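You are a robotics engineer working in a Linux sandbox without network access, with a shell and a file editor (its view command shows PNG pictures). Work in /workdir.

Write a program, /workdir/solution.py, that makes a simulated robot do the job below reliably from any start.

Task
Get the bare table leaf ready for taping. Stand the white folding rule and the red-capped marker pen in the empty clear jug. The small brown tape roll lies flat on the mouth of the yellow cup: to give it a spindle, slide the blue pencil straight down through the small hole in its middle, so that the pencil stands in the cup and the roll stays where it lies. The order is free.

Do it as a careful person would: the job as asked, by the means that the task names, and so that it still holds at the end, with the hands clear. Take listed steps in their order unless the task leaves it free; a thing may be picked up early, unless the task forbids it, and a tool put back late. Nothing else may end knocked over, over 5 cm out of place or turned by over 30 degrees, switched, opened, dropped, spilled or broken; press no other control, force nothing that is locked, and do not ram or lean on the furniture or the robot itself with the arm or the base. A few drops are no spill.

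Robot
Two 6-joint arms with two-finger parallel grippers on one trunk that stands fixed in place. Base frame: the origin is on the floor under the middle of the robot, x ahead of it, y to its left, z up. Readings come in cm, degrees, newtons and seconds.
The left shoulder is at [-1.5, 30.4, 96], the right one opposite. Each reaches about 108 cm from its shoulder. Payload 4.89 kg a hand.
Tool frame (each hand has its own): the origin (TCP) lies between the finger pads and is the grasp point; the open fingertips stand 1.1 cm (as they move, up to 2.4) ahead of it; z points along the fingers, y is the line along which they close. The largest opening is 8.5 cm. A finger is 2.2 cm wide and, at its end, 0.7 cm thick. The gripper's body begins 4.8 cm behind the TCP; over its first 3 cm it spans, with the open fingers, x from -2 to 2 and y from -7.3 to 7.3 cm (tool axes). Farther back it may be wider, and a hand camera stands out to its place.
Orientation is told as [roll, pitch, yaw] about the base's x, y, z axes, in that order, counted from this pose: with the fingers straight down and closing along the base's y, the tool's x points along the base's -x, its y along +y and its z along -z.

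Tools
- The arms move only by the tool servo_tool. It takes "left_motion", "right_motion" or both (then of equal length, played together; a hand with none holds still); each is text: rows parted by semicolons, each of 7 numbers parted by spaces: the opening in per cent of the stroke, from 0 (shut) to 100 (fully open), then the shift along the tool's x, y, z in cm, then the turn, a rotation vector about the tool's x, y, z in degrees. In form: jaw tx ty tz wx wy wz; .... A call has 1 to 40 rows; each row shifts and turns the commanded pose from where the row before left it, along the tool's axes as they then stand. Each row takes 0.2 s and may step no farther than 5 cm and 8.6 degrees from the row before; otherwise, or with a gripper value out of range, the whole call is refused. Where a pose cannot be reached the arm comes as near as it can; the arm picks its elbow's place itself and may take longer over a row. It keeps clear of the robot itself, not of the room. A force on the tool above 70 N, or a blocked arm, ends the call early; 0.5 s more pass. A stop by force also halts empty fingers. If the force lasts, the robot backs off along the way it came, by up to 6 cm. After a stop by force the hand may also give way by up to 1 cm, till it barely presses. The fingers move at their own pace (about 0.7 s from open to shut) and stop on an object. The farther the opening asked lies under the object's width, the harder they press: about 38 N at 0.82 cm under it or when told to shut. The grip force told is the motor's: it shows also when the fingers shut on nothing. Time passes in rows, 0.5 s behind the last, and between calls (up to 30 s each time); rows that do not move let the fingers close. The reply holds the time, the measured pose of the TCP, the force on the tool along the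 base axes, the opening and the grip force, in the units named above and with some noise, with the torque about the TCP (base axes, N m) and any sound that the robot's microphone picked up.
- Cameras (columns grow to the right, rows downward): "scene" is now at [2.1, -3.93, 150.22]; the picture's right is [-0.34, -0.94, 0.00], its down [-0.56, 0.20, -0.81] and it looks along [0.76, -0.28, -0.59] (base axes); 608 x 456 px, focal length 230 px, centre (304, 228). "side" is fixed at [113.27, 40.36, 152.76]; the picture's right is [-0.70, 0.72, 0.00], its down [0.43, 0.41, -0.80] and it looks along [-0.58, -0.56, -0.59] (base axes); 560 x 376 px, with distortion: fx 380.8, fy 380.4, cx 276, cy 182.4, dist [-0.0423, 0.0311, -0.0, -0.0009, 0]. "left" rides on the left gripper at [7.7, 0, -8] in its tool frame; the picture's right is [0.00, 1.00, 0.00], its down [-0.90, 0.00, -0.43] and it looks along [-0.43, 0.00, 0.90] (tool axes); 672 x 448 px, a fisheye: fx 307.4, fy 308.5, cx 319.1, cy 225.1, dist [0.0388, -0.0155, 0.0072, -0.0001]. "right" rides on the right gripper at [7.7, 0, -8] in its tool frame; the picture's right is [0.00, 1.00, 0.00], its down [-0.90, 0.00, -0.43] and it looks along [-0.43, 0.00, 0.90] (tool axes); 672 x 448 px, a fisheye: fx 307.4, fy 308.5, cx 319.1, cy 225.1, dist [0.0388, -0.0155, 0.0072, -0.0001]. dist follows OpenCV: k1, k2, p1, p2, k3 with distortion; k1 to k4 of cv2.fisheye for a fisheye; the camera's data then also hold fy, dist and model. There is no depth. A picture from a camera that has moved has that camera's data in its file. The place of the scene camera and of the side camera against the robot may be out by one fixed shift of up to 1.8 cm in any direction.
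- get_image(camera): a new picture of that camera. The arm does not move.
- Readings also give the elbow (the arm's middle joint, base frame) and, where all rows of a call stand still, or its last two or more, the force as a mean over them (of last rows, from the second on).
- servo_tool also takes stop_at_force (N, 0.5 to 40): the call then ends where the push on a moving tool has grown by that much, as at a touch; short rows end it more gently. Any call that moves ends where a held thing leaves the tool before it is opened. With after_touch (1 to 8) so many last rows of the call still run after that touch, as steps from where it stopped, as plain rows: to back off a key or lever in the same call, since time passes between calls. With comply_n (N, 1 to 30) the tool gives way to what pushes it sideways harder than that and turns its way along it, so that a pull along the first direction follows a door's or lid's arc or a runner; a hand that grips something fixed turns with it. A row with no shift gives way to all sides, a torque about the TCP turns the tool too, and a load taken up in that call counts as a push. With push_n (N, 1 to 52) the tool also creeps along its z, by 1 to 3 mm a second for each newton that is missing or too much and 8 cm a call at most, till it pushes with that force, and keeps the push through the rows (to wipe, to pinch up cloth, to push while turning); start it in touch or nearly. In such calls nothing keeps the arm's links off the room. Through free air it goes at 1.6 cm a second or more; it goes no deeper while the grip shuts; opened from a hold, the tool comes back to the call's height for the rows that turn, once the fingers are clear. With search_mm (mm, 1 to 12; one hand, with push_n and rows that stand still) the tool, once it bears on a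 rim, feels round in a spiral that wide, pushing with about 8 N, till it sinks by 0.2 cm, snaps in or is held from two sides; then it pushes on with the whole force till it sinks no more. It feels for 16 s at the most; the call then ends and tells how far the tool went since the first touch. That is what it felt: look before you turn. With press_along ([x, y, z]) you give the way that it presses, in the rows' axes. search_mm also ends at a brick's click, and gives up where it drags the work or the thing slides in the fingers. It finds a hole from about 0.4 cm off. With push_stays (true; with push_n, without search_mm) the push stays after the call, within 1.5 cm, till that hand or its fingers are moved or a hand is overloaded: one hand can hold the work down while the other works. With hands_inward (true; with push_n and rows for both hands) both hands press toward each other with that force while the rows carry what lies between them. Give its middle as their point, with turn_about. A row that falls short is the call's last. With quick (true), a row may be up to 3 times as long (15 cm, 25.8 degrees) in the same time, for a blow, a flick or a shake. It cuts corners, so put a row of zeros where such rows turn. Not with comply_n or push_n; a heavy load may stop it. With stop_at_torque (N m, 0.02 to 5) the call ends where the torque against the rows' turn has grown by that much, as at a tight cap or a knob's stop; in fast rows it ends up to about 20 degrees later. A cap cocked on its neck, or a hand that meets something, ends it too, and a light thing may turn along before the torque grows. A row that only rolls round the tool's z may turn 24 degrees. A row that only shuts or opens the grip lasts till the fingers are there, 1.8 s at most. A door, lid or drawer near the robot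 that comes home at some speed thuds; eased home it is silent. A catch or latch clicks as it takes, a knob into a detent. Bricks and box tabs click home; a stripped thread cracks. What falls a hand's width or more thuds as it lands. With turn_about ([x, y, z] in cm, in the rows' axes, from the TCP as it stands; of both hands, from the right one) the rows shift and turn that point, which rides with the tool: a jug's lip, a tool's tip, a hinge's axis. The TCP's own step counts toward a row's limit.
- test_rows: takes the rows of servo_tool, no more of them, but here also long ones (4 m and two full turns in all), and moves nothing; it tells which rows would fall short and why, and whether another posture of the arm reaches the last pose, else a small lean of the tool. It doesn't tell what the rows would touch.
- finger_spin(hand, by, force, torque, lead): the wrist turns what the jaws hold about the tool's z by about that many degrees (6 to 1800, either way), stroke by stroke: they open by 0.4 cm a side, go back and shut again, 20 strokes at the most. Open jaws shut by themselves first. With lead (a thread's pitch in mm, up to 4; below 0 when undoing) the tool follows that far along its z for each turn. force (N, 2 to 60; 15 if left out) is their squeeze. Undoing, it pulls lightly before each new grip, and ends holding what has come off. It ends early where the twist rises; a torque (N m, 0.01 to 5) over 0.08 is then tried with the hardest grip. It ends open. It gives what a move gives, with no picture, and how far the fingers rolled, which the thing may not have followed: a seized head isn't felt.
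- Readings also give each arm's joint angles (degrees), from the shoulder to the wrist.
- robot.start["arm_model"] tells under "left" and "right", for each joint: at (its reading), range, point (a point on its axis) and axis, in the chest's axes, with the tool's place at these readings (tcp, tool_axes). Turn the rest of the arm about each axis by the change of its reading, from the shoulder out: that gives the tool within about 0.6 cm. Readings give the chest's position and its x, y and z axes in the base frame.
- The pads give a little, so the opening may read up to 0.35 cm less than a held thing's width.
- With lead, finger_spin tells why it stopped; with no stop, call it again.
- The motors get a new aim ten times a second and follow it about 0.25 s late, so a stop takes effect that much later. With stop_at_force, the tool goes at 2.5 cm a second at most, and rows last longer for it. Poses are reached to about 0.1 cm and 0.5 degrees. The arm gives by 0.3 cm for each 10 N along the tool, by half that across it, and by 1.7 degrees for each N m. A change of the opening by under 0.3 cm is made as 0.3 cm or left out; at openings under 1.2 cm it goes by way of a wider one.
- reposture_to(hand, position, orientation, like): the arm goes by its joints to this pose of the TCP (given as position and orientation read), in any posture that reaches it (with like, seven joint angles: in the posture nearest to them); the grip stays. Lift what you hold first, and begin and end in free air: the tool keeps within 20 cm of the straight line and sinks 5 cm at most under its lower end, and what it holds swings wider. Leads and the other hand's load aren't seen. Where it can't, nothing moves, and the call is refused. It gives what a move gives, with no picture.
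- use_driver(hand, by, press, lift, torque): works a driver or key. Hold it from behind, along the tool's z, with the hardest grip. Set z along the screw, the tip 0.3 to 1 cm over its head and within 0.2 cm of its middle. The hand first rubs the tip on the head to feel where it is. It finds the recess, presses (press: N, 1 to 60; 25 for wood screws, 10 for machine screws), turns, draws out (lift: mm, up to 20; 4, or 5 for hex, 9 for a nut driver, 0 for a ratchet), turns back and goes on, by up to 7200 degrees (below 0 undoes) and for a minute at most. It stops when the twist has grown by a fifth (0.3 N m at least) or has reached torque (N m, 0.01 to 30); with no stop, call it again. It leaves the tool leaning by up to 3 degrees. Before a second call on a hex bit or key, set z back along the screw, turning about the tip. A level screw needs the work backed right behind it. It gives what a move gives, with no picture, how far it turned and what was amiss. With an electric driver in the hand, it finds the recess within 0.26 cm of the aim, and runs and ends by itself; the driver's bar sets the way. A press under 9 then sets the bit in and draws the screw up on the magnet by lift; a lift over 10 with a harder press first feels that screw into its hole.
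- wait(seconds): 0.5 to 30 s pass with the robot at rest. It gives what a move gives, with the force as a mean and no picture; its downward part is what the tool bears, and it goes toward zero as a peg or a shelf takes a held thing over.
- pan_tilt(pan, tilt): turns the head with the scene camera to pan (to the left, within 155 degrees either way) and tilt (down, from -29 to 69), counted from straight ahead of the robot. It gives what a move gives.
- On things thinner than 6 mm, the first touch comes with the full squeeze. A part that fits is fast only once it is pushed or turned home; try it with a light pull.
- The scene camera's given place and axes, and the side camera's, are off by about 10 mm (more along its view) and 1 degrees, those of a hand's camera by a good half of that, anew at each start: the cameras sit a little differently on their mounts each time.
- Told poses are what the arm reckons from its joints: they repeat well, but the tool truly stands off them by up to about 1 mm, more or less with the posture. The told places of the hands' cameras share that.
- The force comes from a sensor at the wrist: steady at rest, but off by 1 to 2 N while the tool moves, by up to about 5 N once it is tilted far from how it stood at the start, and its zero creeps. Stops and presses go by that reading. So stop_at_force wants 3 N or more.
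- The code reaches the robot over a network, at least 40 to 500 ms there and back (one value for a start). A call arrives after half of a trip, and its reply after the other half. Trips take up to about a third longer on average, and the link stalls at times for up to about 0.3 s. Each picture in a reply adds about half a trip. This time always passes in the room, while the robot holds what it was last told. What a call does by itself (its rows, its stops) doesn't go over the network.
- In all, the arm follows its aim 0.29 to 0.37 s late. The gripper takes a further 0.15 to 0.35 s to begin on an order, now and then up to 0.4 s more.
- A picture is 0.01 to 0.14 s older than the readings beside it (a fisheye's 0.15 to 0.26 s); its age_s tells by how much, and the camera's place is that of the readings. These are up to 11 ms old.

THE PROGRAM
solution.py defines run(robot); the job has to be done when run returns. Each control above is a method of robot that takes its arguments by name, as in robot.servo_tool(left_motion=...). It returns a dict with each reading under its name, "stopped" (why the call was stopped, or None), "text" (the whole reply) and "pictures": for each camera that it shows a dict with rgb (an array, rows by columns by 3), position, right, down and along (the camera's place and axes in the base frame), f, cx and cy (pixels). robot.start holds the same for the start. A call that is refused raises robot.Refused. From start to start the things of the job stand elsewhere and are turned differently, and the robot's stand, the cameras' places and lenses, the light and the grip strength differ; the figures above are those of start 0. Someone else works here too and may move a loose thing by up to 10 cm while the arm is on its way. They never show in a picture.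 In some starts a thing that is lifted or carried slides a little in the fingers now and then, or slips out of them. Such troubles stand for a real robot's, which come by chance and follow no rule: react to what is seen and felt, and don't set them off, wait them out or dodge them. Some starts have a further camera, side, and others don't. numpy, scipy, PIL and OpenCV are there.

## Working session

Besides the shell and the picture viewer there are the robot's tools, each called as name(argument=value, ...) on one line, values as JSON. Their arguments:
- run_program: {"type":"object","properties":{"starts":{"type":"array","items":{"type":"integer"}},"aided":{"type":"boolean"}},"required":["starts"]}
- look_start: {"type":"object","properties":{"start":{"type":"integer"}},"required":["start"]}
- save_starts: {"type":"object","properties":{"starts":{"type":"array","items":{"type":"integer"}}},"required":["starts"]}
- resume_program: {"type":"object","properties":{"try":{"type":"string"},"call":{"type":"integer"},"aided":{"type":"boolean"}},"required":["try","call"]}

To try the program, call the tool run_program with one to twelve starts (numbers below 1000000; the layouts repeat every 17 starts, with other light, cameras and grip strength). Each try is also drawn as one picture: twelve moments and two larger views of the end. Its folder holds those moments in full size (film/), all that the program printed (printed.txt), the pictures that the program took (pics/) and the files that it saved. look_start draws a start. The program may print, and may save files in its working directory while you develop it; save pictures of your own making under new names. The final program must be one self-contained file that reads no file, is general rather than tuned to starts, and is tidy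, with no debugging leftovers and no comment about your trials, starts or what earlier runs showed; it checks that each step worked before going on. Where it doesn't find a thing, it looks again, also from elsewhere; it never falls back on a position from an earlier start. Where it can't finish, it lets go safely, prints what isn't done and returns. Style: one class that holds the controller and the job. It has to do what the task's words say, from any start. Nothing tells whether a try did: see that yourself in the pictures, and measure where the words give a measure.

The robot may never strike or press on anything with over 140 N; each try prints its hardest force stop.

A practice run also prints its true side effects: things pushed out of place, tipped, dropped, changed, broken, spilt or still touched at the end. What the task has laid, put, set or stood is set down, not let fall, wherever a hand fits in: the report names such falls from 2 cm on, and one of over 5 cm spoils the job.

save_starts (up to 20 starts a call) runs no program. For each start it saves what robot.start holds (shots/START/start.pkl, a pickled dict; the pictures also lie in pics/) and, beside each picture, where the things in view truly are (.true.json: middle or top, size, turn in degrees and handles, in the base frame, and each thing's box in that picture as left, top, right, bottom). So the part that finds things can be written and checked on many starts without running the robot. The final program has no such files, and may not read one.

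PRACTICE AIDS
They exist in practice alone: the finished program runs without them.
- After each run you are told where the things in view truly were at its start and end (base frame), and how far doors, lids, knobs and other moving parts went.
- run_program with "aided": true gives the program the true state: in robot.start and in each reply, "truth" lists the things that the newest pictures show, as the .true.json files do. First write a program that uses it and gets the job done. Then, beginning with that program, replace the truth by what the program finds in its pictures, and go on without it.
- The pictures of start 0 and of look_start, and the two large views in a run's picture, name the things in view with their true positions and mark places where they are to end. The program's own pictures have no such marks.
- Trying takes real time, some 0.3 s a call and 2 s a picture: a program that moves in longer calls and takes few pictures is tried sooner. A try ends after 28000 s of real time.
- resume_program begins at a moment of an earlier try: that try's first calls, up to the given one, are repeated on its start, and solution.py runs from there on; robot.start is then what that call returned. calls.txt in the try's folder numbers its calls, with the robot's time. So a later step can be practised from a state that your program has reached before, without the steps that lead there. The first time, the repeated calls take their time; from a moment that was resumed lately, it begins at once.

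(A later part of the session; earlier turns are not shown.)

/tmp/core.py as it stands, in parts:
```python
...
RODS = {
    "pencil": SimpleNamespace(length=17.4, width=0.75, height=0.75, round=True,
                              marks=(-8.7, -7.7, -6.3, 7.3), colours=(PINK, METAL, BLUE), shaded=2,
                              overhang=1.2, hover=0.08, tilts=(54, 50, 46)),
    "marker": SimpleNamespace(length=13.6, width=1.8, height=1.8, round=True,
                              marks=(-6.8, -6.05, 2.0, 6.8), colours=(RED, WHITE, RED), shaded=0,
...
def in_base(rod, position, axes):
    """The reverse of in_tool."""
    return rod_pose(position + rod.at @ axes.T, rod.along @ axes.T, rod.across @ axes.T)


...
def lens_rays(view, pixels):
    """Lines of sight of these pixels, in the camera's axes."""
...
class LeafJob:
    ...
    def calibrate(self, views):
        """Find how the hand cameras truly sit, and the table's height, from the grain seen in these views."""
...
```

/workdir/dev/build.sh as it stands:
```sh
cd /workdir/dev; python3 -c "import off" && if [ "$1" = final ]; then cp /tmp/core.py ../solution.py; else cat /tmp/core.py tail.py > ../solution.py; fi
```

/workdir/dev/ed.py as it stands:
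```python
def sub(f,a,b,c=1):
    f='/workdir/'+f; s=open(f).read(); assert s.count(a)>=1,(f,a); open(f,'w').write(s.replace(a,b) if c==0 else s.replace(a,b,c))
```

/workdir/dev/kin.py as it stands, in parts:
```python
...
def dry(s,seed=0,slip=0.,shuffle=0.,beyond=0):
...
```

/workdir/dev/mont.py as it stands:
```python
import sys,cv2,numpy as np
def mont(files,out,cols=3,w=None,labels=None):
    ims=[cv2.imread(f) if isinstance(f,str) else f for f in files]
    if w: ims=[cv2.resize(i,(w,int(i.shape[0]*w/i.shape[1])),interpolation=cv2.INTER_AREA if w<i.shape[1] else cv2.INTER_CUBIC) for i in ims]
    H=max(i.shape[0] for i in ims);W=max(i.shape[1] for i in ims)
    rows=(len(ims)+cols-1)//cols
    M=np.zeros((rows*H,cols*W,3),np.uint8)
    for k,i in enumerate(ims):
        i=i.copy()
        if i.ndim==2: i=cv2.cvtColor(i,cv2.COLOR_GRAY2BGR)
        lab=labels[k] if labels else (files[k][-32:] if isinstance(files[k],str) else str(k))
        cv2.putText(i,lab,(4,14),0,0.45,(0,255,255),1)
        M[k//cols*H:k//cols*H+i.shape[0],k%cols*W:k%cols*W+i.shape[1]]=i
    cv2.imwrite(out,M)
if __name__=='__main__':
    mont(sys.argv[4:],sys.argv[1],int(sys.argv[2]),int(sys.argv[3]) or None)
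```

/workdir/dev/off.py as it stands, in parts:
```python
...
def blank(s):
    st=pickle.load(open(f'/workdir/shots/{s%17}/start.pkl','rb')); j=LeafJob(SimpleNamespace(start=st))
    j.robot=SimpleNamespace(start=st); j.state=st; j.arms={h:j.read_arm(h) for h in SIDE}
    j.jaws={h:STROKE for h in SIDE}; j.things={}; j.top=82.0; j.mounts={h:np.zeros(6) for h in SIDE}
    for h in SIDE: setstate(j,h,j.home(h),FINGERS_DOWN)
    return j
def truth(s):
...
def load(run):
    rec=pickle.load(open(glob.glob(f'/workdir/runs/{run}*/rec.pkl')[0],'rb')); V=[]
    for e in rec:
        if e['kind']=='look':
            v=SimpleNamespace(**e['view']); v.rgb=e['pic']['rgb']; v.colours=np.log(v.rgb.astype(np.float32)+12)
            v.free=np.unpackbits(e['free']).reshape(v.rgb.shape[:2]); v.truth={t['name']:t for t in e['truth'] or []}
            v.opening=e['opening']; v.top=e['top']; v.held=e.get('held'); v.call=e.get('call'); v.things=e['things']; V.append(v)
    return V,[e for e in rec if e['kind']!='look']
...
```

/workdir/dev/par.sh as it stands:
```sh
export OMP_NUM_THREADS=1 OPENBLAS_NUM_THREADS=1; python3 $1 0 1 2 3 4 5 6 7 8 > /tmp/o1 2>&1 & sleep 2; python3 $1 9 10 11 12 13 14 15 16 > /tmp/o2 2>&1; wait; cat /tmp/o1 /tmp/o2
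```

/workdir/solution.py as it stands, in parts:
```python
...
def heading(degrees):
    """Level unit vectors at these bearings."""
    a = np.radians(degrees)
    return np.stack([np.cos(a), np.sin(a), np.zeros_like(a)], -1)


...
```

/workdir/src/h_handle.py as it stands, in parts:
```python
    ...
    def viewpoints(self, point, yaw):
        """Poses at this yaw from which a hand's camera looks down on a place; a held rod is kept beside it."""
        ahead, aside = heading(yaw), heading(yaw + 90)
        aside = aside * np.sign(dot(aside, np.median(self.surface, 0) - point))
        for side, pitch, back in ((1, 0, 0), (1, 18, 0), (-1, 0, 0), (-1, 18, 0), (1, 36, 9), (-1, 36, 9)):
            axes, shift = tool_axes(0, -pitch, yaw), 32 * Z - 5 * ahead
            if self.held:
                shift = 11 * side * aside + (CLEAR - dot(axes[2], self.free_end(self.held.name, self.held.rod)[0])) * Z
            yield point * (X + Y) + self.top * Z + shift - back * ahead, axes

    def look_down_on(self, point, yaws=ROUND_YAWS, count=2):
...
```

View /tmp/m91.png

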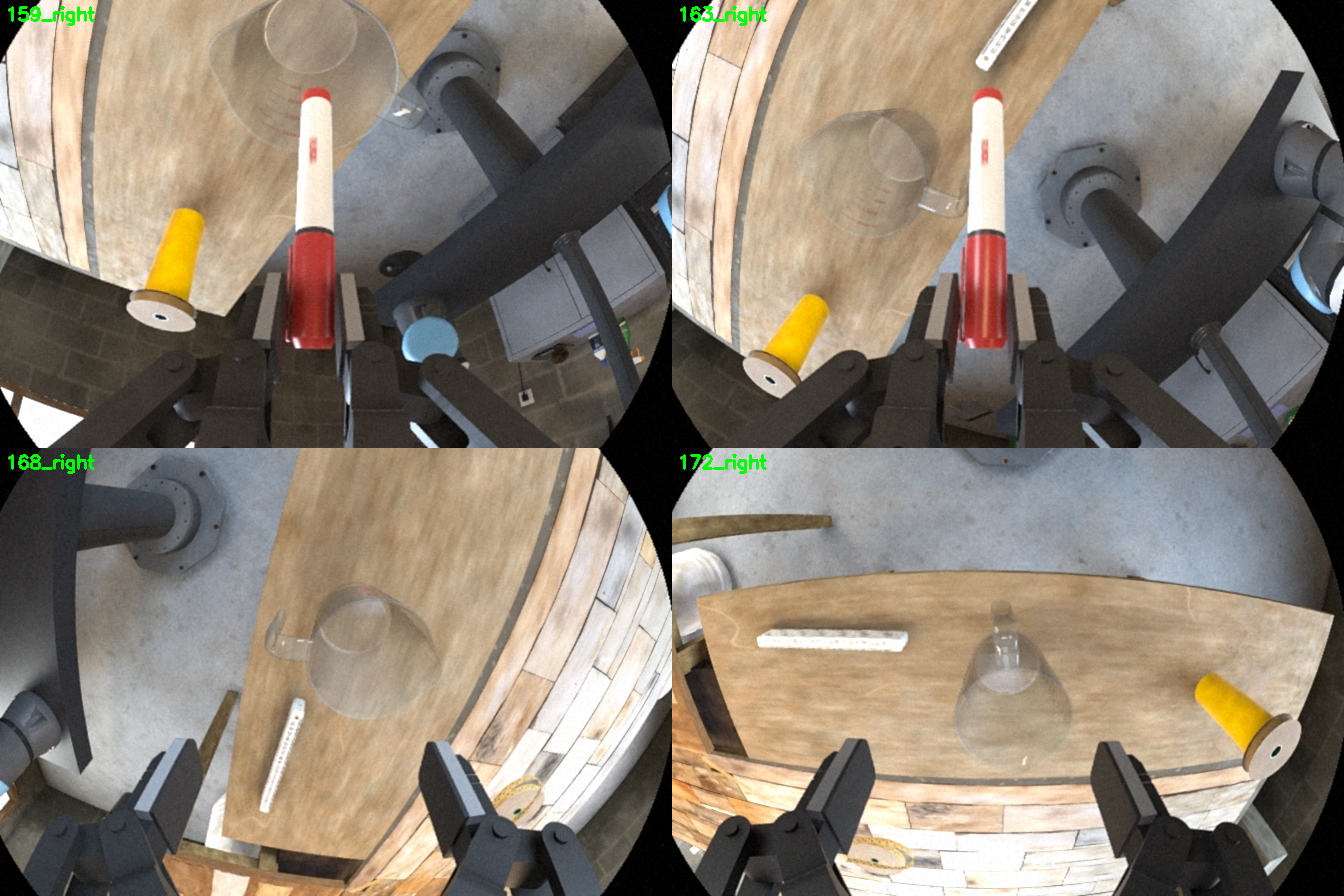

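```bash
cd /workdir/dev; python3 - <<'EOF'
from off import *
d=json.load(open('../runs/021_start91/pics/172_right.json'))
v=SimpleNamespace(centre=np.array([d['cx'],d['cy']]),focal=np.array([d['f'],d['fy']]),dist=d['dist']); R=np.column_stack([d['right'],d['down'],d['along']])
for px in ((328,122),(28,150),(658,165),(328,330)):
    r=R@lens_rays(v,np.array(px,float)); p=np.array(d['position']); print(px,p+r*(82-p[2])/r[2])
T=truth(6); P=np.array([t.at for t in T.values()]); print(P[:,0].min(),P[:,0].max())
EOF
cd ../runs; for n in pencil marker rule; do echo $n; done >/dev/null; grep -h "line_up\|put_in" 01[3-6]_*/log.txt | awk '/line_up/{ if ($0 ~ /= None/) none++; else ok++ } /put_in/{k=$4; N[k]+=none; O[k]+=ok; none=0; ok=0} END{for(k in N) print k,"none",N[k],"ok",O[k]}'; grep -B3 "line_up.*= None" 01[5-6]_*/log.txt | grep "find_vessel" | cut -c1-150
```

```text
(328, 122) [53.58 -5.33 82.  ]
(28, 150) [ 53.36 -57.84  82.  ]
(658, 165) [54.43 65.   82.  ]
(328, 330) [88.76 -4.93 82.  ]
62.2 80.6
(marker) none 1 ok 49
(pencil) none 0 ok 41
(rule) none 0 ok 42
016_start65/log.txt- 199.5 [94] find_vessel jug [25] = ({at=[79.46 -17.03 81.99] handle=216.10}, 0.18)
```

```bash
cd /workdir/dev; cat > t25.py <<'EOF'
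import kin; from kin import *
EDGE={}
for s in range(17):
    T={}
    for f in glob.glob(f'/workdir/shots/{s}/pics/*.true.json'):
        for t in json.load(open(f))['things']: T[t['name']]=t
    EDGE[s]=T['brown trimmed offcut']['centre'][0]+7.1 if 'brown trimmed offcut' in T else None
orig=kin.setstate; rows=[]
def spy(j,h,p,R,op=8.53):
    orig(j,h,p,R,op)
    if getattr(j,'hold',None) and j.hold[0]==h:
        rod=in_base(j.hold[2],p,R); fs=[f.function for f in __import__('inspect').stack(0)[1:9]]
        rows.append((j.hold[1],rod.at[0],rod.at[2]-82,'view' if 'look_from' in fs else 'line' if 'line_up' in fs else 'other'))
kin.setstate=spy
for s in map(int,sys.argv[1:]):
    rows.clear(); j,bad=dry(s); e=EDGE[s] or j.box[0]-2.5; out=[]
    for n in RODS:
        r=[x for x in rows if x[0]==n and x[2]>7]; m=np.array([x[1]-e for x in r]); k=m.argmin()
        out.append(f"{n[0]}: {len(r):3d} rows, {np.sum(m<5):2d} near, min {m.min():5.1f} {r[k][3]:5s} top {max(x[2] for x in r):.0f}")
    print(f'{s:2d} edge {e:.0f} jug {j.T["jug"].at[0]-e:2.0f}',*out,*bad,sep=' | ')
EOF
time bash par.sh t25.py
```

```text
 0 edge 55 jug 23 | p:  87 rows,  0 near, min  16.0 view  top 29 | m:  82 rows,  0 near, min  10.1 other top 26 | r:  96 rows,  0 near, min   9.4 other top 33
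 1 edge 46 jug 26 | p:  82 rows,  0 near, min  10.3 other top 28 | m:  86 rows,  0 near, min   6.6 other top 26 | r:  96 rows,  0 near, min  14.8 view  top 33
 2 edge 50 jug 11 | p:  85 rows, 58 near, min  -6.0 view  top 33 | m:  85 rows,  0 near, min  11.0 view  top 26 | r:  95 rows, 17 near, min  -1.8 view  top 33
 3 edge 53 jug 22 | p:  73 rows,  0 near, min  19.0 view  top 28 | m:  90 rows,  0 near, min  10.3 other top 26 | r:  97 rows,  0 near, min   5.1 other top 32
 4 edge 44 jug 27 | p:  77 rows,  0 near, min   7.9 other top 28 | m:  89 rows,  0 near, min  13.6 other top 26 | r: 108 rows,  0 near, min  15.4 other top 33
 5 edge 51 jug 26 | p:  90 rows,  0 near, min   6.8 line  top 28 | m:  89 rows,  0 near, min  20.8 view  top 26 | r: 100 rows,  0 near, min  16.8 view  top 33
 6 edge 54 jug 13 | p:  82 rows,  0 near, min  16.8 other top 28 | m:  90 rows,  0 near, min  10.4 view  top 26 | r: 113 rows,  0 near, min  10.7 other top 32
 7 edge 50 jug 23 | p:  74 rows,  0 near, min   6.8 other top 29 | m:  92 rows,  0 near, min  10.6 other top 26 | r: 107 rows,  0 near, min  11.8 view  top 35
 8 edge 50 jug 18 | p:  71 rows,  4 near, min   2.7 view  top 28 | m:  88 rows,  0 near, min   5.6 other top 26 | r: 105 rows,  0 near, min  13.9 line  top 33
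 9 edge 42 jug 24 | p:  93 rows,  0 near, min   9.5 other top 28 | m:  88 rows,  0 near, min   8.7 other top 26 | r: 102 rows,  0 near, min  13.6 view  top 33
10 edge 51 jug 26 | p:  72 rows,  0 near, min  10.3 other top 30 | m:  92 rows,  0 near, min  14.8 view  top 29 | r:  97 rows,  0 near, min   6.4 other top 30
11 edge 52 jug 27 | p:  82 rows,  0 near, min   5.4 view  top 31 | m:  88 rows,  0 near, min   6.7 other top 26 | r: 103 rows,  0 near, min  24.5 other top 32
12 edge 51 jug 26 | p:  73 rows, 12 near, min   2.1 view  top 28 | m:  82 rows,  0 near, min  14.8 other top 26 | r:  95 rows,  0 near, min  11.1 other top 33
13 edge 41 jug 28 | p:  79 rows,  0 near, min   7.4 other top 28 | m:  77 rows,  0 near, min  11.7 other top 26 | r: 101 rows,  0 near, min   7.8 other top 30
14 edge 52 jug 28 | p:  79 rows,  0 near, min   7.7 line  top 28 | m:  89 rows,  0 near, min   5.5 other top 27 | r: 101 rows,  0 near, min  18.2 view  top 32
15 edge 49 jug 26 | p:  73 rows,  0 near, min  18.4 view  top 28 | m:  81 rows,  0 near, min   8.5 other top 26 | r: 103 rows,  0 near, min   7.6 view  top 33
16 edge 55 jug 24 | p:  80 rows,  0 near, min  11.3 other top 28 | m:  87 rows,  0 near, min   9.0 other top 27 | r:  96 rows,  0 near, min   6.1 other top 30
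real	1m0.071s
user	1m23.614s
sys	0m3.041s
```

```bash
cd /workdir/dev; sed -n 40,70p off.py; head -20 marg.py
```

```text
        if e['tag'] in tags and e['cam'] in SIDE:
            h=e['cam']; setstate(j,h,*e['pose']); setstate(j,OTHER[h],j.home(OTHER[h]),FINGERS_DOWN)
            j.robot.get_image=lambda camera:{'pictures':{camera:e['pic']}}
            j.robot.wait=lambda seconds:j.state
            v=j.look(h); v.tag=e['tag']; out.append(v)
    for h in SIDE: setstate(j,h,j.home(h),FINGERS_DOWN)
    return out
def show(colours,free=None):
    im=np.clip(np.exp(colours)-12,0,255)
    if free is not None: im=im*(0.45+0.55*(free>0)[...,None])
    return np.ascontiguousarray(im.astype(np.uint8)[...,::-1])
def calibrated(s):
    j=blank(s); c=pickle.load(open('/workdir/dev/cal.pkl','rb'))[s]
    j.mounts={'left':c[0].copy(),'right':c[1].copy()}; j.top=c[2]; return j
def load(run):
    rec=pickle.load(open(glob.glob(f'/workdir/runs/{run}*/rec.pkl')[0],'rb')); V=[]
    for e in rec:
        if e['kind']=='look':
            v=SimpleNamespace(**e['view']); v.rgb=e['pic']['rgb']; v.colours=np.log(v.rgb.astype(np.float32)+12)
            v.free=np.unpackbits(e['free']).reshape(v.rgb.shape[:2]); v.truth={t['name']:t for t in e['truth'] or []}
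            v.opening=e['opening']; v.top=e['top']; v.held=e.get('held'); v.call=e.get('call'); v.things=e['things']; V.append(v)
    return V,[e for e in rec if e['kind']!='look']
def true_rod(v,n):
    t=v.truth.get(NAMES[n])
    if t is None: return None
    a=np.radians(t['tilt']); d=heading(np.float64(t['yaw']))
    return t,d
def draw_rod(im,v,n,rod,col,k=1,off=(0,0)):
    sh=RODS[n]; side=unit(np.cross(rod.along,rod.at-v.told_at))
    for m in list(sh.marks)+[sh.length/2]:
        q=(project(v,rod.at+m*rod.along+np.array([[-1],[1]])*side*sh.width/2)-off+0.5)*k-0.5
from off import *
Q={}
for p in sorted(glob.glob('../runs/'+(sys.argv[1] if len(sys.argv)>1 else '01[3-9]')+'*/rec.pkl')):
    rec=pickle.load(open(p,'rb')); run=p.split('/')[2]; L=[e for e in rec if e['kind']=='look']
    for e in rec:
        if e['kind'] in('find_lying','find_vessel'):
            n=e['args'][0]; th,g=e['result']; T=None
            for k in e['views']:
                T=next((t for t in L[k]['truth'] or [] if t['name']==NAMES[n]),T)
            err=np.nan
            if T is not None:
                c=np.array(T['centre'],float)
                if n=='jug': c=c-1.45*heading(np.float64(T['yaw']))
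                err=np.linalg.norm((c-th.at)[:2])
            Q.setdefault((n,'survey' if len(e['views'])>7 else 'one' if len(e['views'])==1 else 'few'),[]).append((g,err,run[2:]))
for k,v in sorted(Q.items()):
    good=sorted((round(float(g),2),r) for g,e,r in v if e<1.0); bad=sorted(((round(float(g),2),round(float(e),1),r) for g,e,r in v if e>=1.0),reverse=True)
    print(k,len(v),'good',[g for g,_ in good[:4]],good[0][1] if good else '','err95 %.2f'%np.percentile([e for g,e,r in v if e<1],95),'bad',len(bad),bad[:3])
```

```bash
cd /workdir/dev; cat > t26.py <<'EOF'
from off import *
out={}
for run in [f'015_start{s}' for s in range(51,56)]+[f'016_start{s}' for s in range(56,68)]:
    s=int(run.split('start')[1])%17
    if str(s) not in sys.argv[1:]: continue
    V,_=load(run+'/..'[:0]); j=blank(s); V=V[:12]
    for v in V: v.mount=j.mounts[v.hand]
    ok=j.calibrate(V); S=j.surface; T=truth(s); out[s]=S
    print(s,ok,len(S),'x pct',np.percentile(S[:,0],(0,1,3,50)).round(1),'y',np.percentile(S[:,1],(1,50,99)).round(0),'things x',np.sort([t.at[0] for t in T.values()])[[0,-1]])
pickle.dump(out,open(f'/tmp/surf{sys.argv[1]}.pkl','wb'))
EOF
time bash par.sh t26.py
```

```text
0 True 297 x pct [54.1 55.5 57.4 71.1] y [-57.  14.  61.] things x [64.3 80.6]
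1 True 260 x pct [52.2 52.9 53.6 66.3] y [-58.   3.  61.] things x [52.9 74.7]
2 True 256 x pct [50.5 52.1 53.  67.7] y [-62.   8.  55.] things x [52.4 82.2]
3 True 297 x pct [52.7 56.  57.  71.5] y [-63.  -9.  56.] things x [57.9 82.8]
4 True 263 x pct [48.9 50.1 52.5 68.8] y [-56.  19.  59.] things x [52.   71.15]
5 True 258 x pct [55.6 55.8 56.6 70.8] y [-53.  -0.  65.] things x [58.1 78.2]
6 True 238 x pct [54.  55.9 56.4 72.4] y [-55.  -7.  66.] things x [62.2 80.6]
7 True 306 x pct [50.  52.2 53.  69. ] y [-55.  21.  65.] things x [56.8 78.2]
8 True 256 x pct [50.4 50.6 51.6 65.2] y [-63.   4.  56.] things x [55.6 79.5]
9 True 245 x pct [47.3 47.9 48.5 62.4] y [-63. -11.  56.] things x [51.  68.7]
10 True 249 x pct [54.  55.5 56.3 70.8] y [-59.  12.  59.] things x [57.9 80. ]
11 True 286 x pct [54.3 56.2 56.7 69.9] y [-61.   4.  56.] things x [58.4 80. ]
12 True 207 x pct [52.1 53.1 55.3 70.2] y [-58. -11.  60.] things x [59.8  76.51]
13 True 296 x pct [47.8 48.3 49.7 65.1] y [-56.  17.  65.] things x [48.4  68.62]
14 True 273 x pct [54.6 55.8 56.5 69.3] y [-58.   8.  60.] things x [57. 81.]
15 True 292 x pct [49.9 51.3 52.2 67. ] y [-54.   8.  64.] things x [56.8 75.4]
16 True 271 x pct [54.6 56.  56.9 71.9] y [-58.  -1.  61.] things x [60.9 83.7]
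real	0m32.076s
user	0m49.543s
sys	0m1.648s
```

```bash
cd /workdir/dev; cp /workdir/solution.py /workdir/dev/solution_23of24.py; python3 - <<'EOF'
import pickle
S={**pickle.load(open('/tmp/surf0.pkl','rb')),**pickle.load(open('/tmp/surf9.pkl','rb'))}; pickle.dump(S,open('surfaces.pkl','wb'))
s=open('t25.py').read()
s=s.replace("kin.setstate=spy\n","""kin.setstate=spy
SURF=pickle.load(open('surfaces.pkl','rb'))
def cal(j,v): j.surface=SURF[s]*(X+Y)+82*Z; j.ends=np.percentile(j.surface[:,1],(1,99))+(-11,11); return True
Dry.calibrate=cal
""").replace("e=EDGE[s] or j.box[0]-2.5","e=np.percentile(SURF[s][:,0],1)-2.3").replace("np.sum(m<5)","np.sum(m<7)")
open('t25.py','w').write(s)
EOF
bash par.sh t25.py > /tmp/before.txt; cat > /tmp/e5.py <<'EOF'
from ed import sub
sub('src/h_handle.py','''        """Poses at this yaw from which a hand's camera looks down on a place; a held rod is kept beside it."""
        ahead, aside = heading(yaw), heading(yaw + 90)
''','''        """Poses at this yaw from which a hand's camera looks down on a place, best first.

        A held rod is kept beside that place, and well inside the table's edges where it can be.
        """
        ahead, aside, poses = heading(yaw), heading(yaw + 90), []
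''')
sub('src/h_handle.py','''            yield point * (X + Y) + self.top * Z + shift - back * ahead, axes
''','''            poses.append((point * (X + Y) + self.top * Z + shift - back * ahead, axes))
        if self.held:
            poses.sort(key=lambda pose: -min(self.from_edge(in_base(self.held.rod, *pose).at), 8.0))
        return poses
''')
s=open('/workdir/src/e_calib.py').read()
open('/workdir/src/e_calib.py','w').write(s+'''
    def from_edge(self, point):
        """How far a point lies inside the table's near edge and its two ends."""
        low, high = np.percentile(self.surface, (1, 99), axis=0)
        return min(point[0] - low[0], point[1] - low[1], high[1] - point[1])
''')
EOF
PYTHONPATH=. python3 /tmp/e5.py; bash par.sh t25.py > /tmp/after.txt; echo BEFORE; grep -v "^.* 0 near.* 0 near.* 0 near" /tmp/before.txt | sed 's/ rows//g; s/ top ..//g'; echo AFTER; grep -v "^.* 0 near.* 0 near.* 0 near" /tmp/after.txt | sed 's/ rows//g; s/ top ..//g'
```

```text
BEFORE
 1 edge 51 jug 22 | p:  92, 61 near, min   2.7 view  | m:  86, 15 near, min   2.3 other | r:  96,  0 near, min  10.5 view 
 2 edge 50 jug 11 | p:  75, 48 near, min   2.6 other | m:  85,  0 near, min  11.0 view  | r:  95, 21 near, min  -1.8 view 
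 3 edge 54 jug 22 | p:  81,  0 near, min  18.7 view  | m:  90,  0 near, min   9.5 view  | r:  97, 21 near, min   4.2 other
 4 edge 48 jug 23 | p:  74, 17 near, min   4.2 other | m:  89,  0 near, min   9.9 other | r:  96,  0 near, min  10.3 view 
 5 edge 54 jug 23 | p:  90, 56 near, min   3.9 line  | m:  89,  0 near, min  17.9 view  | r: 100,  0 near, min  13.9 view 
 6 edge 54 jug 13 | p:  82,  0 near, min  17.1 other | m:  90,  0 near, min  13.1 other | r: 106, 10 near, min   6.5 view 
 7 edge 50 jug 23 | p:  79, 10 near, min   6.9 other | m:  92,  0 near, min  10.7 other | r: 107,  0 near, min  11.9 view 
 8 edge 48 jug 19 | p:  71,  6 near, min   4.5 view  | m:  88,  0 near, min   7.3 other | r: 105,  0 near, min  15.6 line 
 9 edge 46 jug 21 | p:  93, 12 near, min   6.2 other | m:  86, 12 near, min   5.4 other | r: 102,  0 near, min  10.4 view 
10 edge 53 jug 24 | p:  72,  0 near, min   8.6 other | m:  92,  0 near, min  13.0 view  | r:  97, 16 near, min   4.7 other
11 edge 54 jug 25 | p:  76,  0 near, min   8.8 view  | m:  88, 13 near, min   4.5 other | r:  95,  0 near, min  14.1 line 
12 edge 51 jug 26 | p:  73, 17 near, min   1.9 view  | m:  90,  0 near, min  14.7 other | r:  94,  0 near, min  11.0 other
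13 edge 46 jug 23 | p:  79,  0 near, min  10.3 other | m:  77, 11 near, min   6.7 other | r: 101, 19 near, min   2.8 other
14 edge 53 jug 26 | p:  79, 36 near, min   6.4 other | m:  89, 16 near, min   3.5 other | r: 101,  0 near, min  16.2 view 
AFTER
 1 edge 51 jug 22 | p:  83, 51 near, min   3.7 view  | m:  86, 15 near, min   2.3 other | r:  96,  0 near, min  10.5 view 
 2 edge 50 jug 11 | p:  75, 42 near, min   2.6 other | m:  85,  0 near, min  11.0 view  | r:  95,  0 near, min   8.0 other
 3 edge 54 jug 22 | p:  81,  0 near, min  18.7 view  | m:  90,  0 near, min   9.5 view  | r:  97, 21 near, min   4.2 other
 4 edge 48 jug 23 | p:  74, 17 near, min   4.2 other | m:  89,  0 near, min   9.9 other | r:  96,  0 near, min  10.3 view 
 5 edge 54 jug 23 | p:  87, 43 near, min   4.6 other | m:  89,  0 near, min  17.9 view  | r: 100,  0 near, min  13.9 view 
 7 edge 50 jug 23 | p:  79, 10 near, min   6.9 other | m:  92,  0 near, min  10.7 other | r: 107,  0 near, min  11.9 view 
 9 edge 46 jug 21 | p:  93, 12 near, min   6.2 other | m:  86, 12 near, min   5.4 other | r: 102,  0 near, min  10.4 view 
10 edge 53 jug 24 | p:  72,  0 near, min   8.6 other | m:  92,  0 near, min  13.0 view  | r:  97, 16 near, min   4.7 other
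11 edge 54 jug 25 | p:  76,  0 near, min   8.8 view  | m:  88, 13 near, min   4.5 other | r:  95,  0 near, min  14.1 line 
13 edge 46 jug 23 | p:  79,  0 near, min  10.3 other | m:  77, 11 near, min   6.7 other | r: 101, 19 near, min   2.8 other
14 edge 53 jug 26 | p:  79, 36 near, min   6.4 other | m:  89, 16 near, min   3.5 other | r: 101,  0 near, min  16.2 view 
```

```bash
cd /workdir; bash dev/build.sh final; awk 'length>120{print FNR": "$0}' solution.py; grep -n "def viewpoints" -A17 solution.py; md5sum solution.py
```

```text
1180:    def viewpoints(self, point, yaw):
1181-        """Poses at this yaw from which a hand's camera looks down on a place, best first.
1182-
1183-        A held rod is kept beside that place, and well inside the table's edges where it can be.
1184-        """
1185-        ahead, aside, poses = heading(yaw), heading(yaw + 90), []
1186-        aside = aside * np.sign(dot(aside, np.median(self.surface, 0) - point))
1187-        for side, pitch, back in ((1, 0, 0), (1, 18, 0), (-1, 0, 0), (-1, 18, 0), (1, 36, 9), (-1, 36, 9)):
1188-            axes, shift = tool_axes(0, -pitch, yaw), 32 * Z - 5 * ahead
1189-            if self.held:
1190-                shift = 11 * side * aside + (CLEAR - dot(axes[2], self.free_end(self.held.name, self.held.rod)[0])) * Z
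1191-            poses.append((point * (X + Y) + self.top * Z + shift - back * ahead, axes))
1192-        if self.held:
1193-            poses.sort(key=lambda pose: -min(self.from_edge(in_base(self.held.rod, *pose).at), 8.0))
1194-        return poses
1195-
1196-    def look_down_on(self, point, yaws=ROUND_YAWS, count=2):
1197-        """Up to count pictures of a place on the table, with the hand at these yaws."""
e893744aa24115b6b6e4b69c4e1e666e  solution.py
```

run_program(starts=[92,93,94,95,96,97,98,99,100,101,102,103])

```text
start 92: the program ran to its end; ended at 432 s after 184 calls; force stops 0; side effects: none; picture: runs/022_start92/film.png
truly, at the start (base frame, cm): marker pen middle [60.6, -11.9, 82.9], turned 5.0 degrees; measuring jug middle [72.0, -34.8, 89.2], turned -154.0 degrees; folding rule middle [64.2, -48.6, 83.7], turned 170.0 degrees; pencil middle [56.8, 6.7, 82.4], turned -179.0 degrees; wetting cup middle [78.2, 11.8, 90.3], turned -111.0 degrees
truly, at the end (base frame, cm): marker pen middle [74.6, -31.6, 89.1], turned -121.0 degrees; measuring jug middle [72.0, -34.8, 89.2], turned -154.0 degrees; folding rule middle [69.8, -36.3, 94.1], turned -152.0 degrees; pencil middle [78.5, 11.8, 91.0], turned 158.0 degrees; wetting cup middle [78.2, 11.8, 90.3], turned -111.0 degrees; brown trimmed offcut middle [41.4, -77.2, 86.1], turned 90.0 degrees; pale trimmed offcut middle [52.8, -77.2, 86.1], turned 90.0 degrees
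Setback: the left hand stopped: stopped in row 6 (left hand): the held thing left the tool; the commanded pose is now the measured one.

start 93: the program ran to its end; ended at 409 s after 165 calls; force stops 0; side effects: none; picture: runs/022_start93/film.png
truly, at the start (base frame, cm): marker pen middle [55.6, 0.7, 82.9], turned 131.0 degrees; measuring jug middle [68.8, -21.5, 89.2], turned -42.0 degrees; folding rule middle [70.5, -49.0, 83.7], turned 50.0 degrees; pencil middle [79.5, 32.1, 82.4], turned 94.0 degrees; wetting cup middle [63.1, 14.5, 90.3], turned -136.0 degrees; small tape roll middle [63.1, 14.5, 99.3], turned -136.0 degrees
truly, at the end (base frame, cm): marker pen middle [69.5, -18.7, 89.0], turned 46.0 degrees; measuring jug middle [68.8, -21.5, 89.2], turned -42.0 degrees; folding rule middle [64.1, -22.5, 94.2], turned 28.0 degrees; pencil middle [63.0, 14.5, 91.0], turned 118.0 degrees; wetting cup middle [63.1, 14.5, 90.3], turned -136.0 degrees
Setback: the left hand stopped: stopped in row 5 (left hand): the held thing left the tool; the commanded pose is now the measured one.

start 94: the program ran to its end; ended at 353 s after 147 calls; force stops 0; side effects: none; picture: runs/022_start94/film.png
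truly, at the start (base frame, cm): marker pen middle [51.0, 17.1, 82.9], turned -49.0 degrees; measuring jug middle [68.0, 8.5, 89.2], turned 18.0 degrees; folding rule middle [64.6, -28.3, 83.7], turned -143.0 degrees; pencil middle [51.8, 52.5, 82.4], turned -22.0 degrees; wetting cup middle [68.7, 25.0, 90.3], turned -148.0 degrees; small tape roll middle [68.7, 25.0, 99.3], turned -148.0 degrees
truly, at the end (base frame, cm): marker pen middle [67.6, 10.3, 89.0], turned -118.0 degrees; measuring jug middle [68.0, 8.5, 89.2], turned 18.0 degrees; folding rule middle [64.7, 4.4, 94.2], turned -124.0 degrees; pencil middle [68.9, 25.3, 91.0], turned -160.0 degrees; wetting cup middle [68.7, 25.0, 90.3], turned -148.0 degrees

start 95: the program ran to its end; ended at 300 s after 144 calls; force stops 0; side effects: none; picture: runs/022_start95/film.png
truly, at the start (base frame, cm): marker pen middle [75.7, -9.1, 82.9], turned 2.0 degrees; measuring jug middle [77.4, -33.5, 89.2], turned 96.0 degrees; folding rule middle [57.9, -31.6, 83.7], turned 77.0 degrees; pencil middle [61.8, 40.5, 82.4], turned 121.0 degrees; wetting cup middle [80.0, -16.4, 90.3], turned -79.0 degrees; small tape roll middle [80.0, -16.4, 99.3], turned -79.0 degrees
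truly, at the end (base frame, cm): marker pen middle [78.5, -32.9, 89.0], turned -121.0 degrees; measuring jug middle [77.4, -33.5, 89.2], turned 96.0 degrees; folding rule middle [79.5, -38.7, 94.1], turned -62.0 degrees; pencil middle [80.2, -16.6, 91.0], turned 127.0 degrees; wetting cup middle [80.0, -16.4, 90.3], turned -79.0 degrees; brown trimmed offcut middle [46.4, -82.2, 86.1], turned 90.0 degrees

start 96: the program ran to its end; ended at 371 s after 167 calls; force stops 0; side effects: none; picture: runs/022_start96/film.png
truly, at the start (base frame, cm): marker pen middle [58.4, -36.1, 82.9], turned 88.0 degrees; measuring jug middle [80.0, -38.9, 89.2], turned -7.0 degrees; folding rule middle [76.2, -58.8, 83.7], turned 30.0 degrees; pencil middle [80.0, 17.5, 82.4], turned 103.0 degrees; wetting cup middle [64.4, 0.0, 90.3], turned 93.0 degrees; small tape roll middle [64.4, 0.0, 99.3], turned 93.0 degrees
truly, at the end (base frame, cm): marker pen middle [80.1, -41.1, 89.1], turned 120.0 degrees; measuring jug middle [80.0, -38.9, 89.2], turned -7.0 degrees; folding rule middle [82.1, -36.5, 94.2], turned -148.0 degrees; pencil middle [64.5, -0.3, 91.0], turned 137.0 degrees; wetting cup middle [64.4, 0.0, 90.3], turned 93.0 degrees
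Setback: the right hand stopped: stopped in row 10 (right hand): the held thing left the tool; the commanded pose is now the measured one.

start 97: the program ran to its end; ended at 352 s after 160 calls; force stops 0; side effects: none; picture: runs/022_start97/film.png
truly, at the start (base frame, cm): marker pen middle [65.5, 6.8, 82.9], turned 96.0 degrees; measuring jug middle [77.8, -16.2, 89.2], turned 27.0 degrees; folding rule middle [61.8, -38.0, 83.7], turned -38.0 degrees; pencil middle [59.8, 48.4, 82.4], turned 159.0 degrees; wetting cup middle [64.1, 34.2, 90.3], turned -90.0 degrees; small tape roll middle [64.1, 34.2, 99.3], turned -90.0 degrees
truly, at the end (base frame, cm): marker pen middle [78.2, -18.6, 89.0], turned 137.0 degrees; measuring jug middle [77.8, -16.2, 89.2], turned 28.0 degrees; folding rule middle [72.5, -15.8, 94.2], turned -11.0 degrees; pencil middle [63.9, 34.3, 91.0], turned 103.0 degrees; wetting cup middle [64.1, 34.2, 90.3], turned -90.0 degrees; small tape roll middle [64.1, 34.2, 99.3], turned -90.0 degrees; brown trimmed offcut middle [46.4, -82.2, 86.1], turned 90.0 degrees

start 98: the program ran to its end; ended at 333 s after 162 calls; force stops 0; side effects: none; picture: runs/022_start98/film.png
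truly, at the start (base frame, cm): marker pen middle [52.7, -26.5, 82.9], turned -148.0 degrees; measuring jug middle [68.9, -44.7, 89.2], turned -79.0 degrees; folding rule middle [48.8, -48.7, 83.7], turned 87.0 degrees; pencil middle [48.4, 22.0, 82.4], turned 130.0 degrees; wetting cup middle [64.6, -2.4, 90.3], turned 165.0 degrees; small tape roll middle [64.6, -2.4, 99.3], turned 165.0 degrees
truly, at the end (base frame, cm): marker pen middle [70.6, -41.2, 89.1], turned -135.0 degrees; measuring jug middle [68.9, -44.7, 89.2], turned -79.0 degrees; folding rule middle [69.7, -47.4, 94.2], turned -79.0 degrees; pencil middle [64.7, -2.8, 91.0], turned 105.0 degrees; wetting cup middle [64.6, -2.4, 90.3], turned 165.0 degrees; brown trimmed offcut middle [36.4, -77.2, 86.1], turned 90.0 degrees; pale trimmed offcut middle [47.8, -77.2, 86.1], turned 90.0 degrees; short tan trimmed offcut middle [59.3, -77.2, 86.1], turned 90.0 degrees

start 99: the program ran to its end; ended at 320 s after 144 calls; force stops 0; side effects: none; picture: runs/022_start99/film.png
truly, at the start (base frame, cm): marker pen middle [57.0, -31.3, 82.9], turned 83.0 degrees; measuring jug middle [79.1, -14.7, 89.2], turned 90.0 degrees; folding rule middle [70.6, -30.5, 83.7], turned 92.0 degrees; pencil middle [81.0, 25.9, 82.4], turned -35.0 degrees; wetting cup middle [59.9, 8.2, 90.3], turned -169.0 degrees; small tape roll middle [59.9, 8.2, 99.3], turned -169.0 degrees
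truly, at the end (base frame, cm): marker pen middle [81.6, -17.6, 89.1], turned 149.0 degrees; measuring jug middle [79.1, -14.7, 89.2], turned 90.0 degrees; folding rule middle [80.0, -12.1, 94.2], turned -102.0 degrees; pencil middle [60.0, 8.4, 91.0], turned -146.0 degrees; wetting cup middle [59.9, 8.2, 90.3], turned -169.0 degrees; brown trimmed offcut middle [46.4, -82.2, 86.1], turned 90.0 degrees

start 100: the program ran to its end; ended at 359 s after 162 calls; force stops 0; side effects: none; picture: runs/022_start100/film.png
truly, at the start (base frame, cm): marker pen middle [57.1, 8.2, 82.9], turned 73.0 degrees; measuring jug middle [73.5, -13.5, 89.2], turned -162.0 degrees; folding rule middle [56.8, -30.5, 83.7], turned 154.0 degrees; pencil middle [72.7, 21.6, 82.4], turned 158.0 degrees; wetting cup middle [75.4, 7.6, 90.3], turned 82.0 degrees
truly, at the end (base frame, cm): marker pen middle [76.9, -15.1, 89.1], turned 131.0 degrees; measuring jug middle [73.5, -13.5, 89.2], turned -162.0 degrees; folding rule middle [76.8, -9.2, 94.2], turned -116.0 degrees; pencil middle [75.6, 7.5, 91.0], turned 173.0 degrees; wetting cup middle [75.4, 7.6, 90.3], turned 81.0 degrees; brown trimmed offcut middle [41.4, -77.2, 86.1], turned 90.0 degrees; pale trimmed offcut middle [52.8, -77.2, 86.1], turned 90.0 degrees

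start 101: the program ran to its end; ended at 340 s after 159 calls; force stops 0; side effects: none; picture: runs/022_start101/film.png
truly, at the start (base frame, cm): marker pen middle [63.8, 4.4, 82.9], turned 86.0 degrees; measuring jug middle [77.9, 6.0, 89.2], turned 127.0 degrees; folding rule middle [60.9, -31.2, 83.7], turned 106.0 degrees; pencil middle [66.1, 46.2, 82.4], turned 136.0 degrees; wetting cup middle [83.7, 46.5, 90.3], turned 151.0 degrees; small tape roll middle [83.7, 46.5, 99.3], turned 151.0 degrees
truly, at the end (base frame, cm): marker pen middle [81.6, 5.7, 89.1], turned -162.0 degrees; measuring jug middle [77.9, 6.0, 89.2], turned 127.0 degrees; folding rule middle [74.9, 6.0, 94.1], turned 166.0 degrees; pencil middle [83.6, 46.2, 91.0], turned 76.0 degrees; wetting cup middle [83.7, 46.5, 90.3], turned 151.0 degrees; brown trimmed offcut middle [46.4, -82.2, 86.1], turned 90.0 degrees

start 102: the program ran to its end; ended at 338 s after 141 calls; force stops 0; side effects: none; picture: runs/022_start102/film.png
truly, at the start (base frame, cm): marker pen middle [65.1, -20.1, 82.9], turned -91.0 degrees; measuring jug middle [78.6, -34.6, 89.2], turned -83.0 degrees; folding rule middle [64.3, -55.7, 83.7], turned -39.0 degrees; pencil middle [74.6, 16.3, 82.4], turned -44.0 degrees; wetting cup middle [80.6, -4.0, 90.3], turned 52.0 degrees
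truly, at the end (base frame, cm): marker pen middle [80.8, -31.6, 89.1], turned -150.0 degrees; measuring jug middle [78.6, -34.6, 89.2], turned -83.0 degrees; folding rule middle [74.4, -33.0, 94.1], turned 3.0 degrees; pencil middle [80.8, -4.1, 91.0], turned 171.0 degrees; wetting cup middle [80.6, -4.0, 90.3], turned 52.0 degrees; brown trimmed offcut middle [46.4, -82.2, 86.1], turned 90.0 degrees

start 103: the program ran to its end; ended at 337 s after 162 calls; force stops 0; side effects: none; picture: runs/022_start103/film.png
truly, at the start (base frame, cm): marker pen middle [52.9, 3.0, 82.9], turned -73.0 degrees; measuring jug middle [71.6, -14.6, 89.2], turned 145.0 degrees; folding rule middle [74.7, -47.3, 83.7], turned 138.0 degrees; pencil middle [74.0, 37.9, 82.4], turned -144.0 degrees; wetting cup middle [56.6, 15.8, 90.3], turned -44.0 degrees; small tape roll middle [56.6, 15.8, 99.3], turned -44.0 degrees
truly, at the end (base frame, cm): marker pen middle [74.4, -18.2, 89.1], turned -54.0 degrees; measuring jug middle [71.6, -14.6, 89.2], turned 145.0 degrees; folding rule middle [68.9, -14.5, 94.1], turned 168.0 degrees; pencil middle [56.6, 15.5, 91.0], turned 129.0 degrees; wetting cup middle [56.6, 15.8, 90.3], turned -44.0 degrees; brown trimmed offcut middle [41.4, -82.2, 86.1], turned 90.0 degrees; pale trimmed offcut middle [52.8, -82.2, 86.1], turned 90.0 degrees
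```

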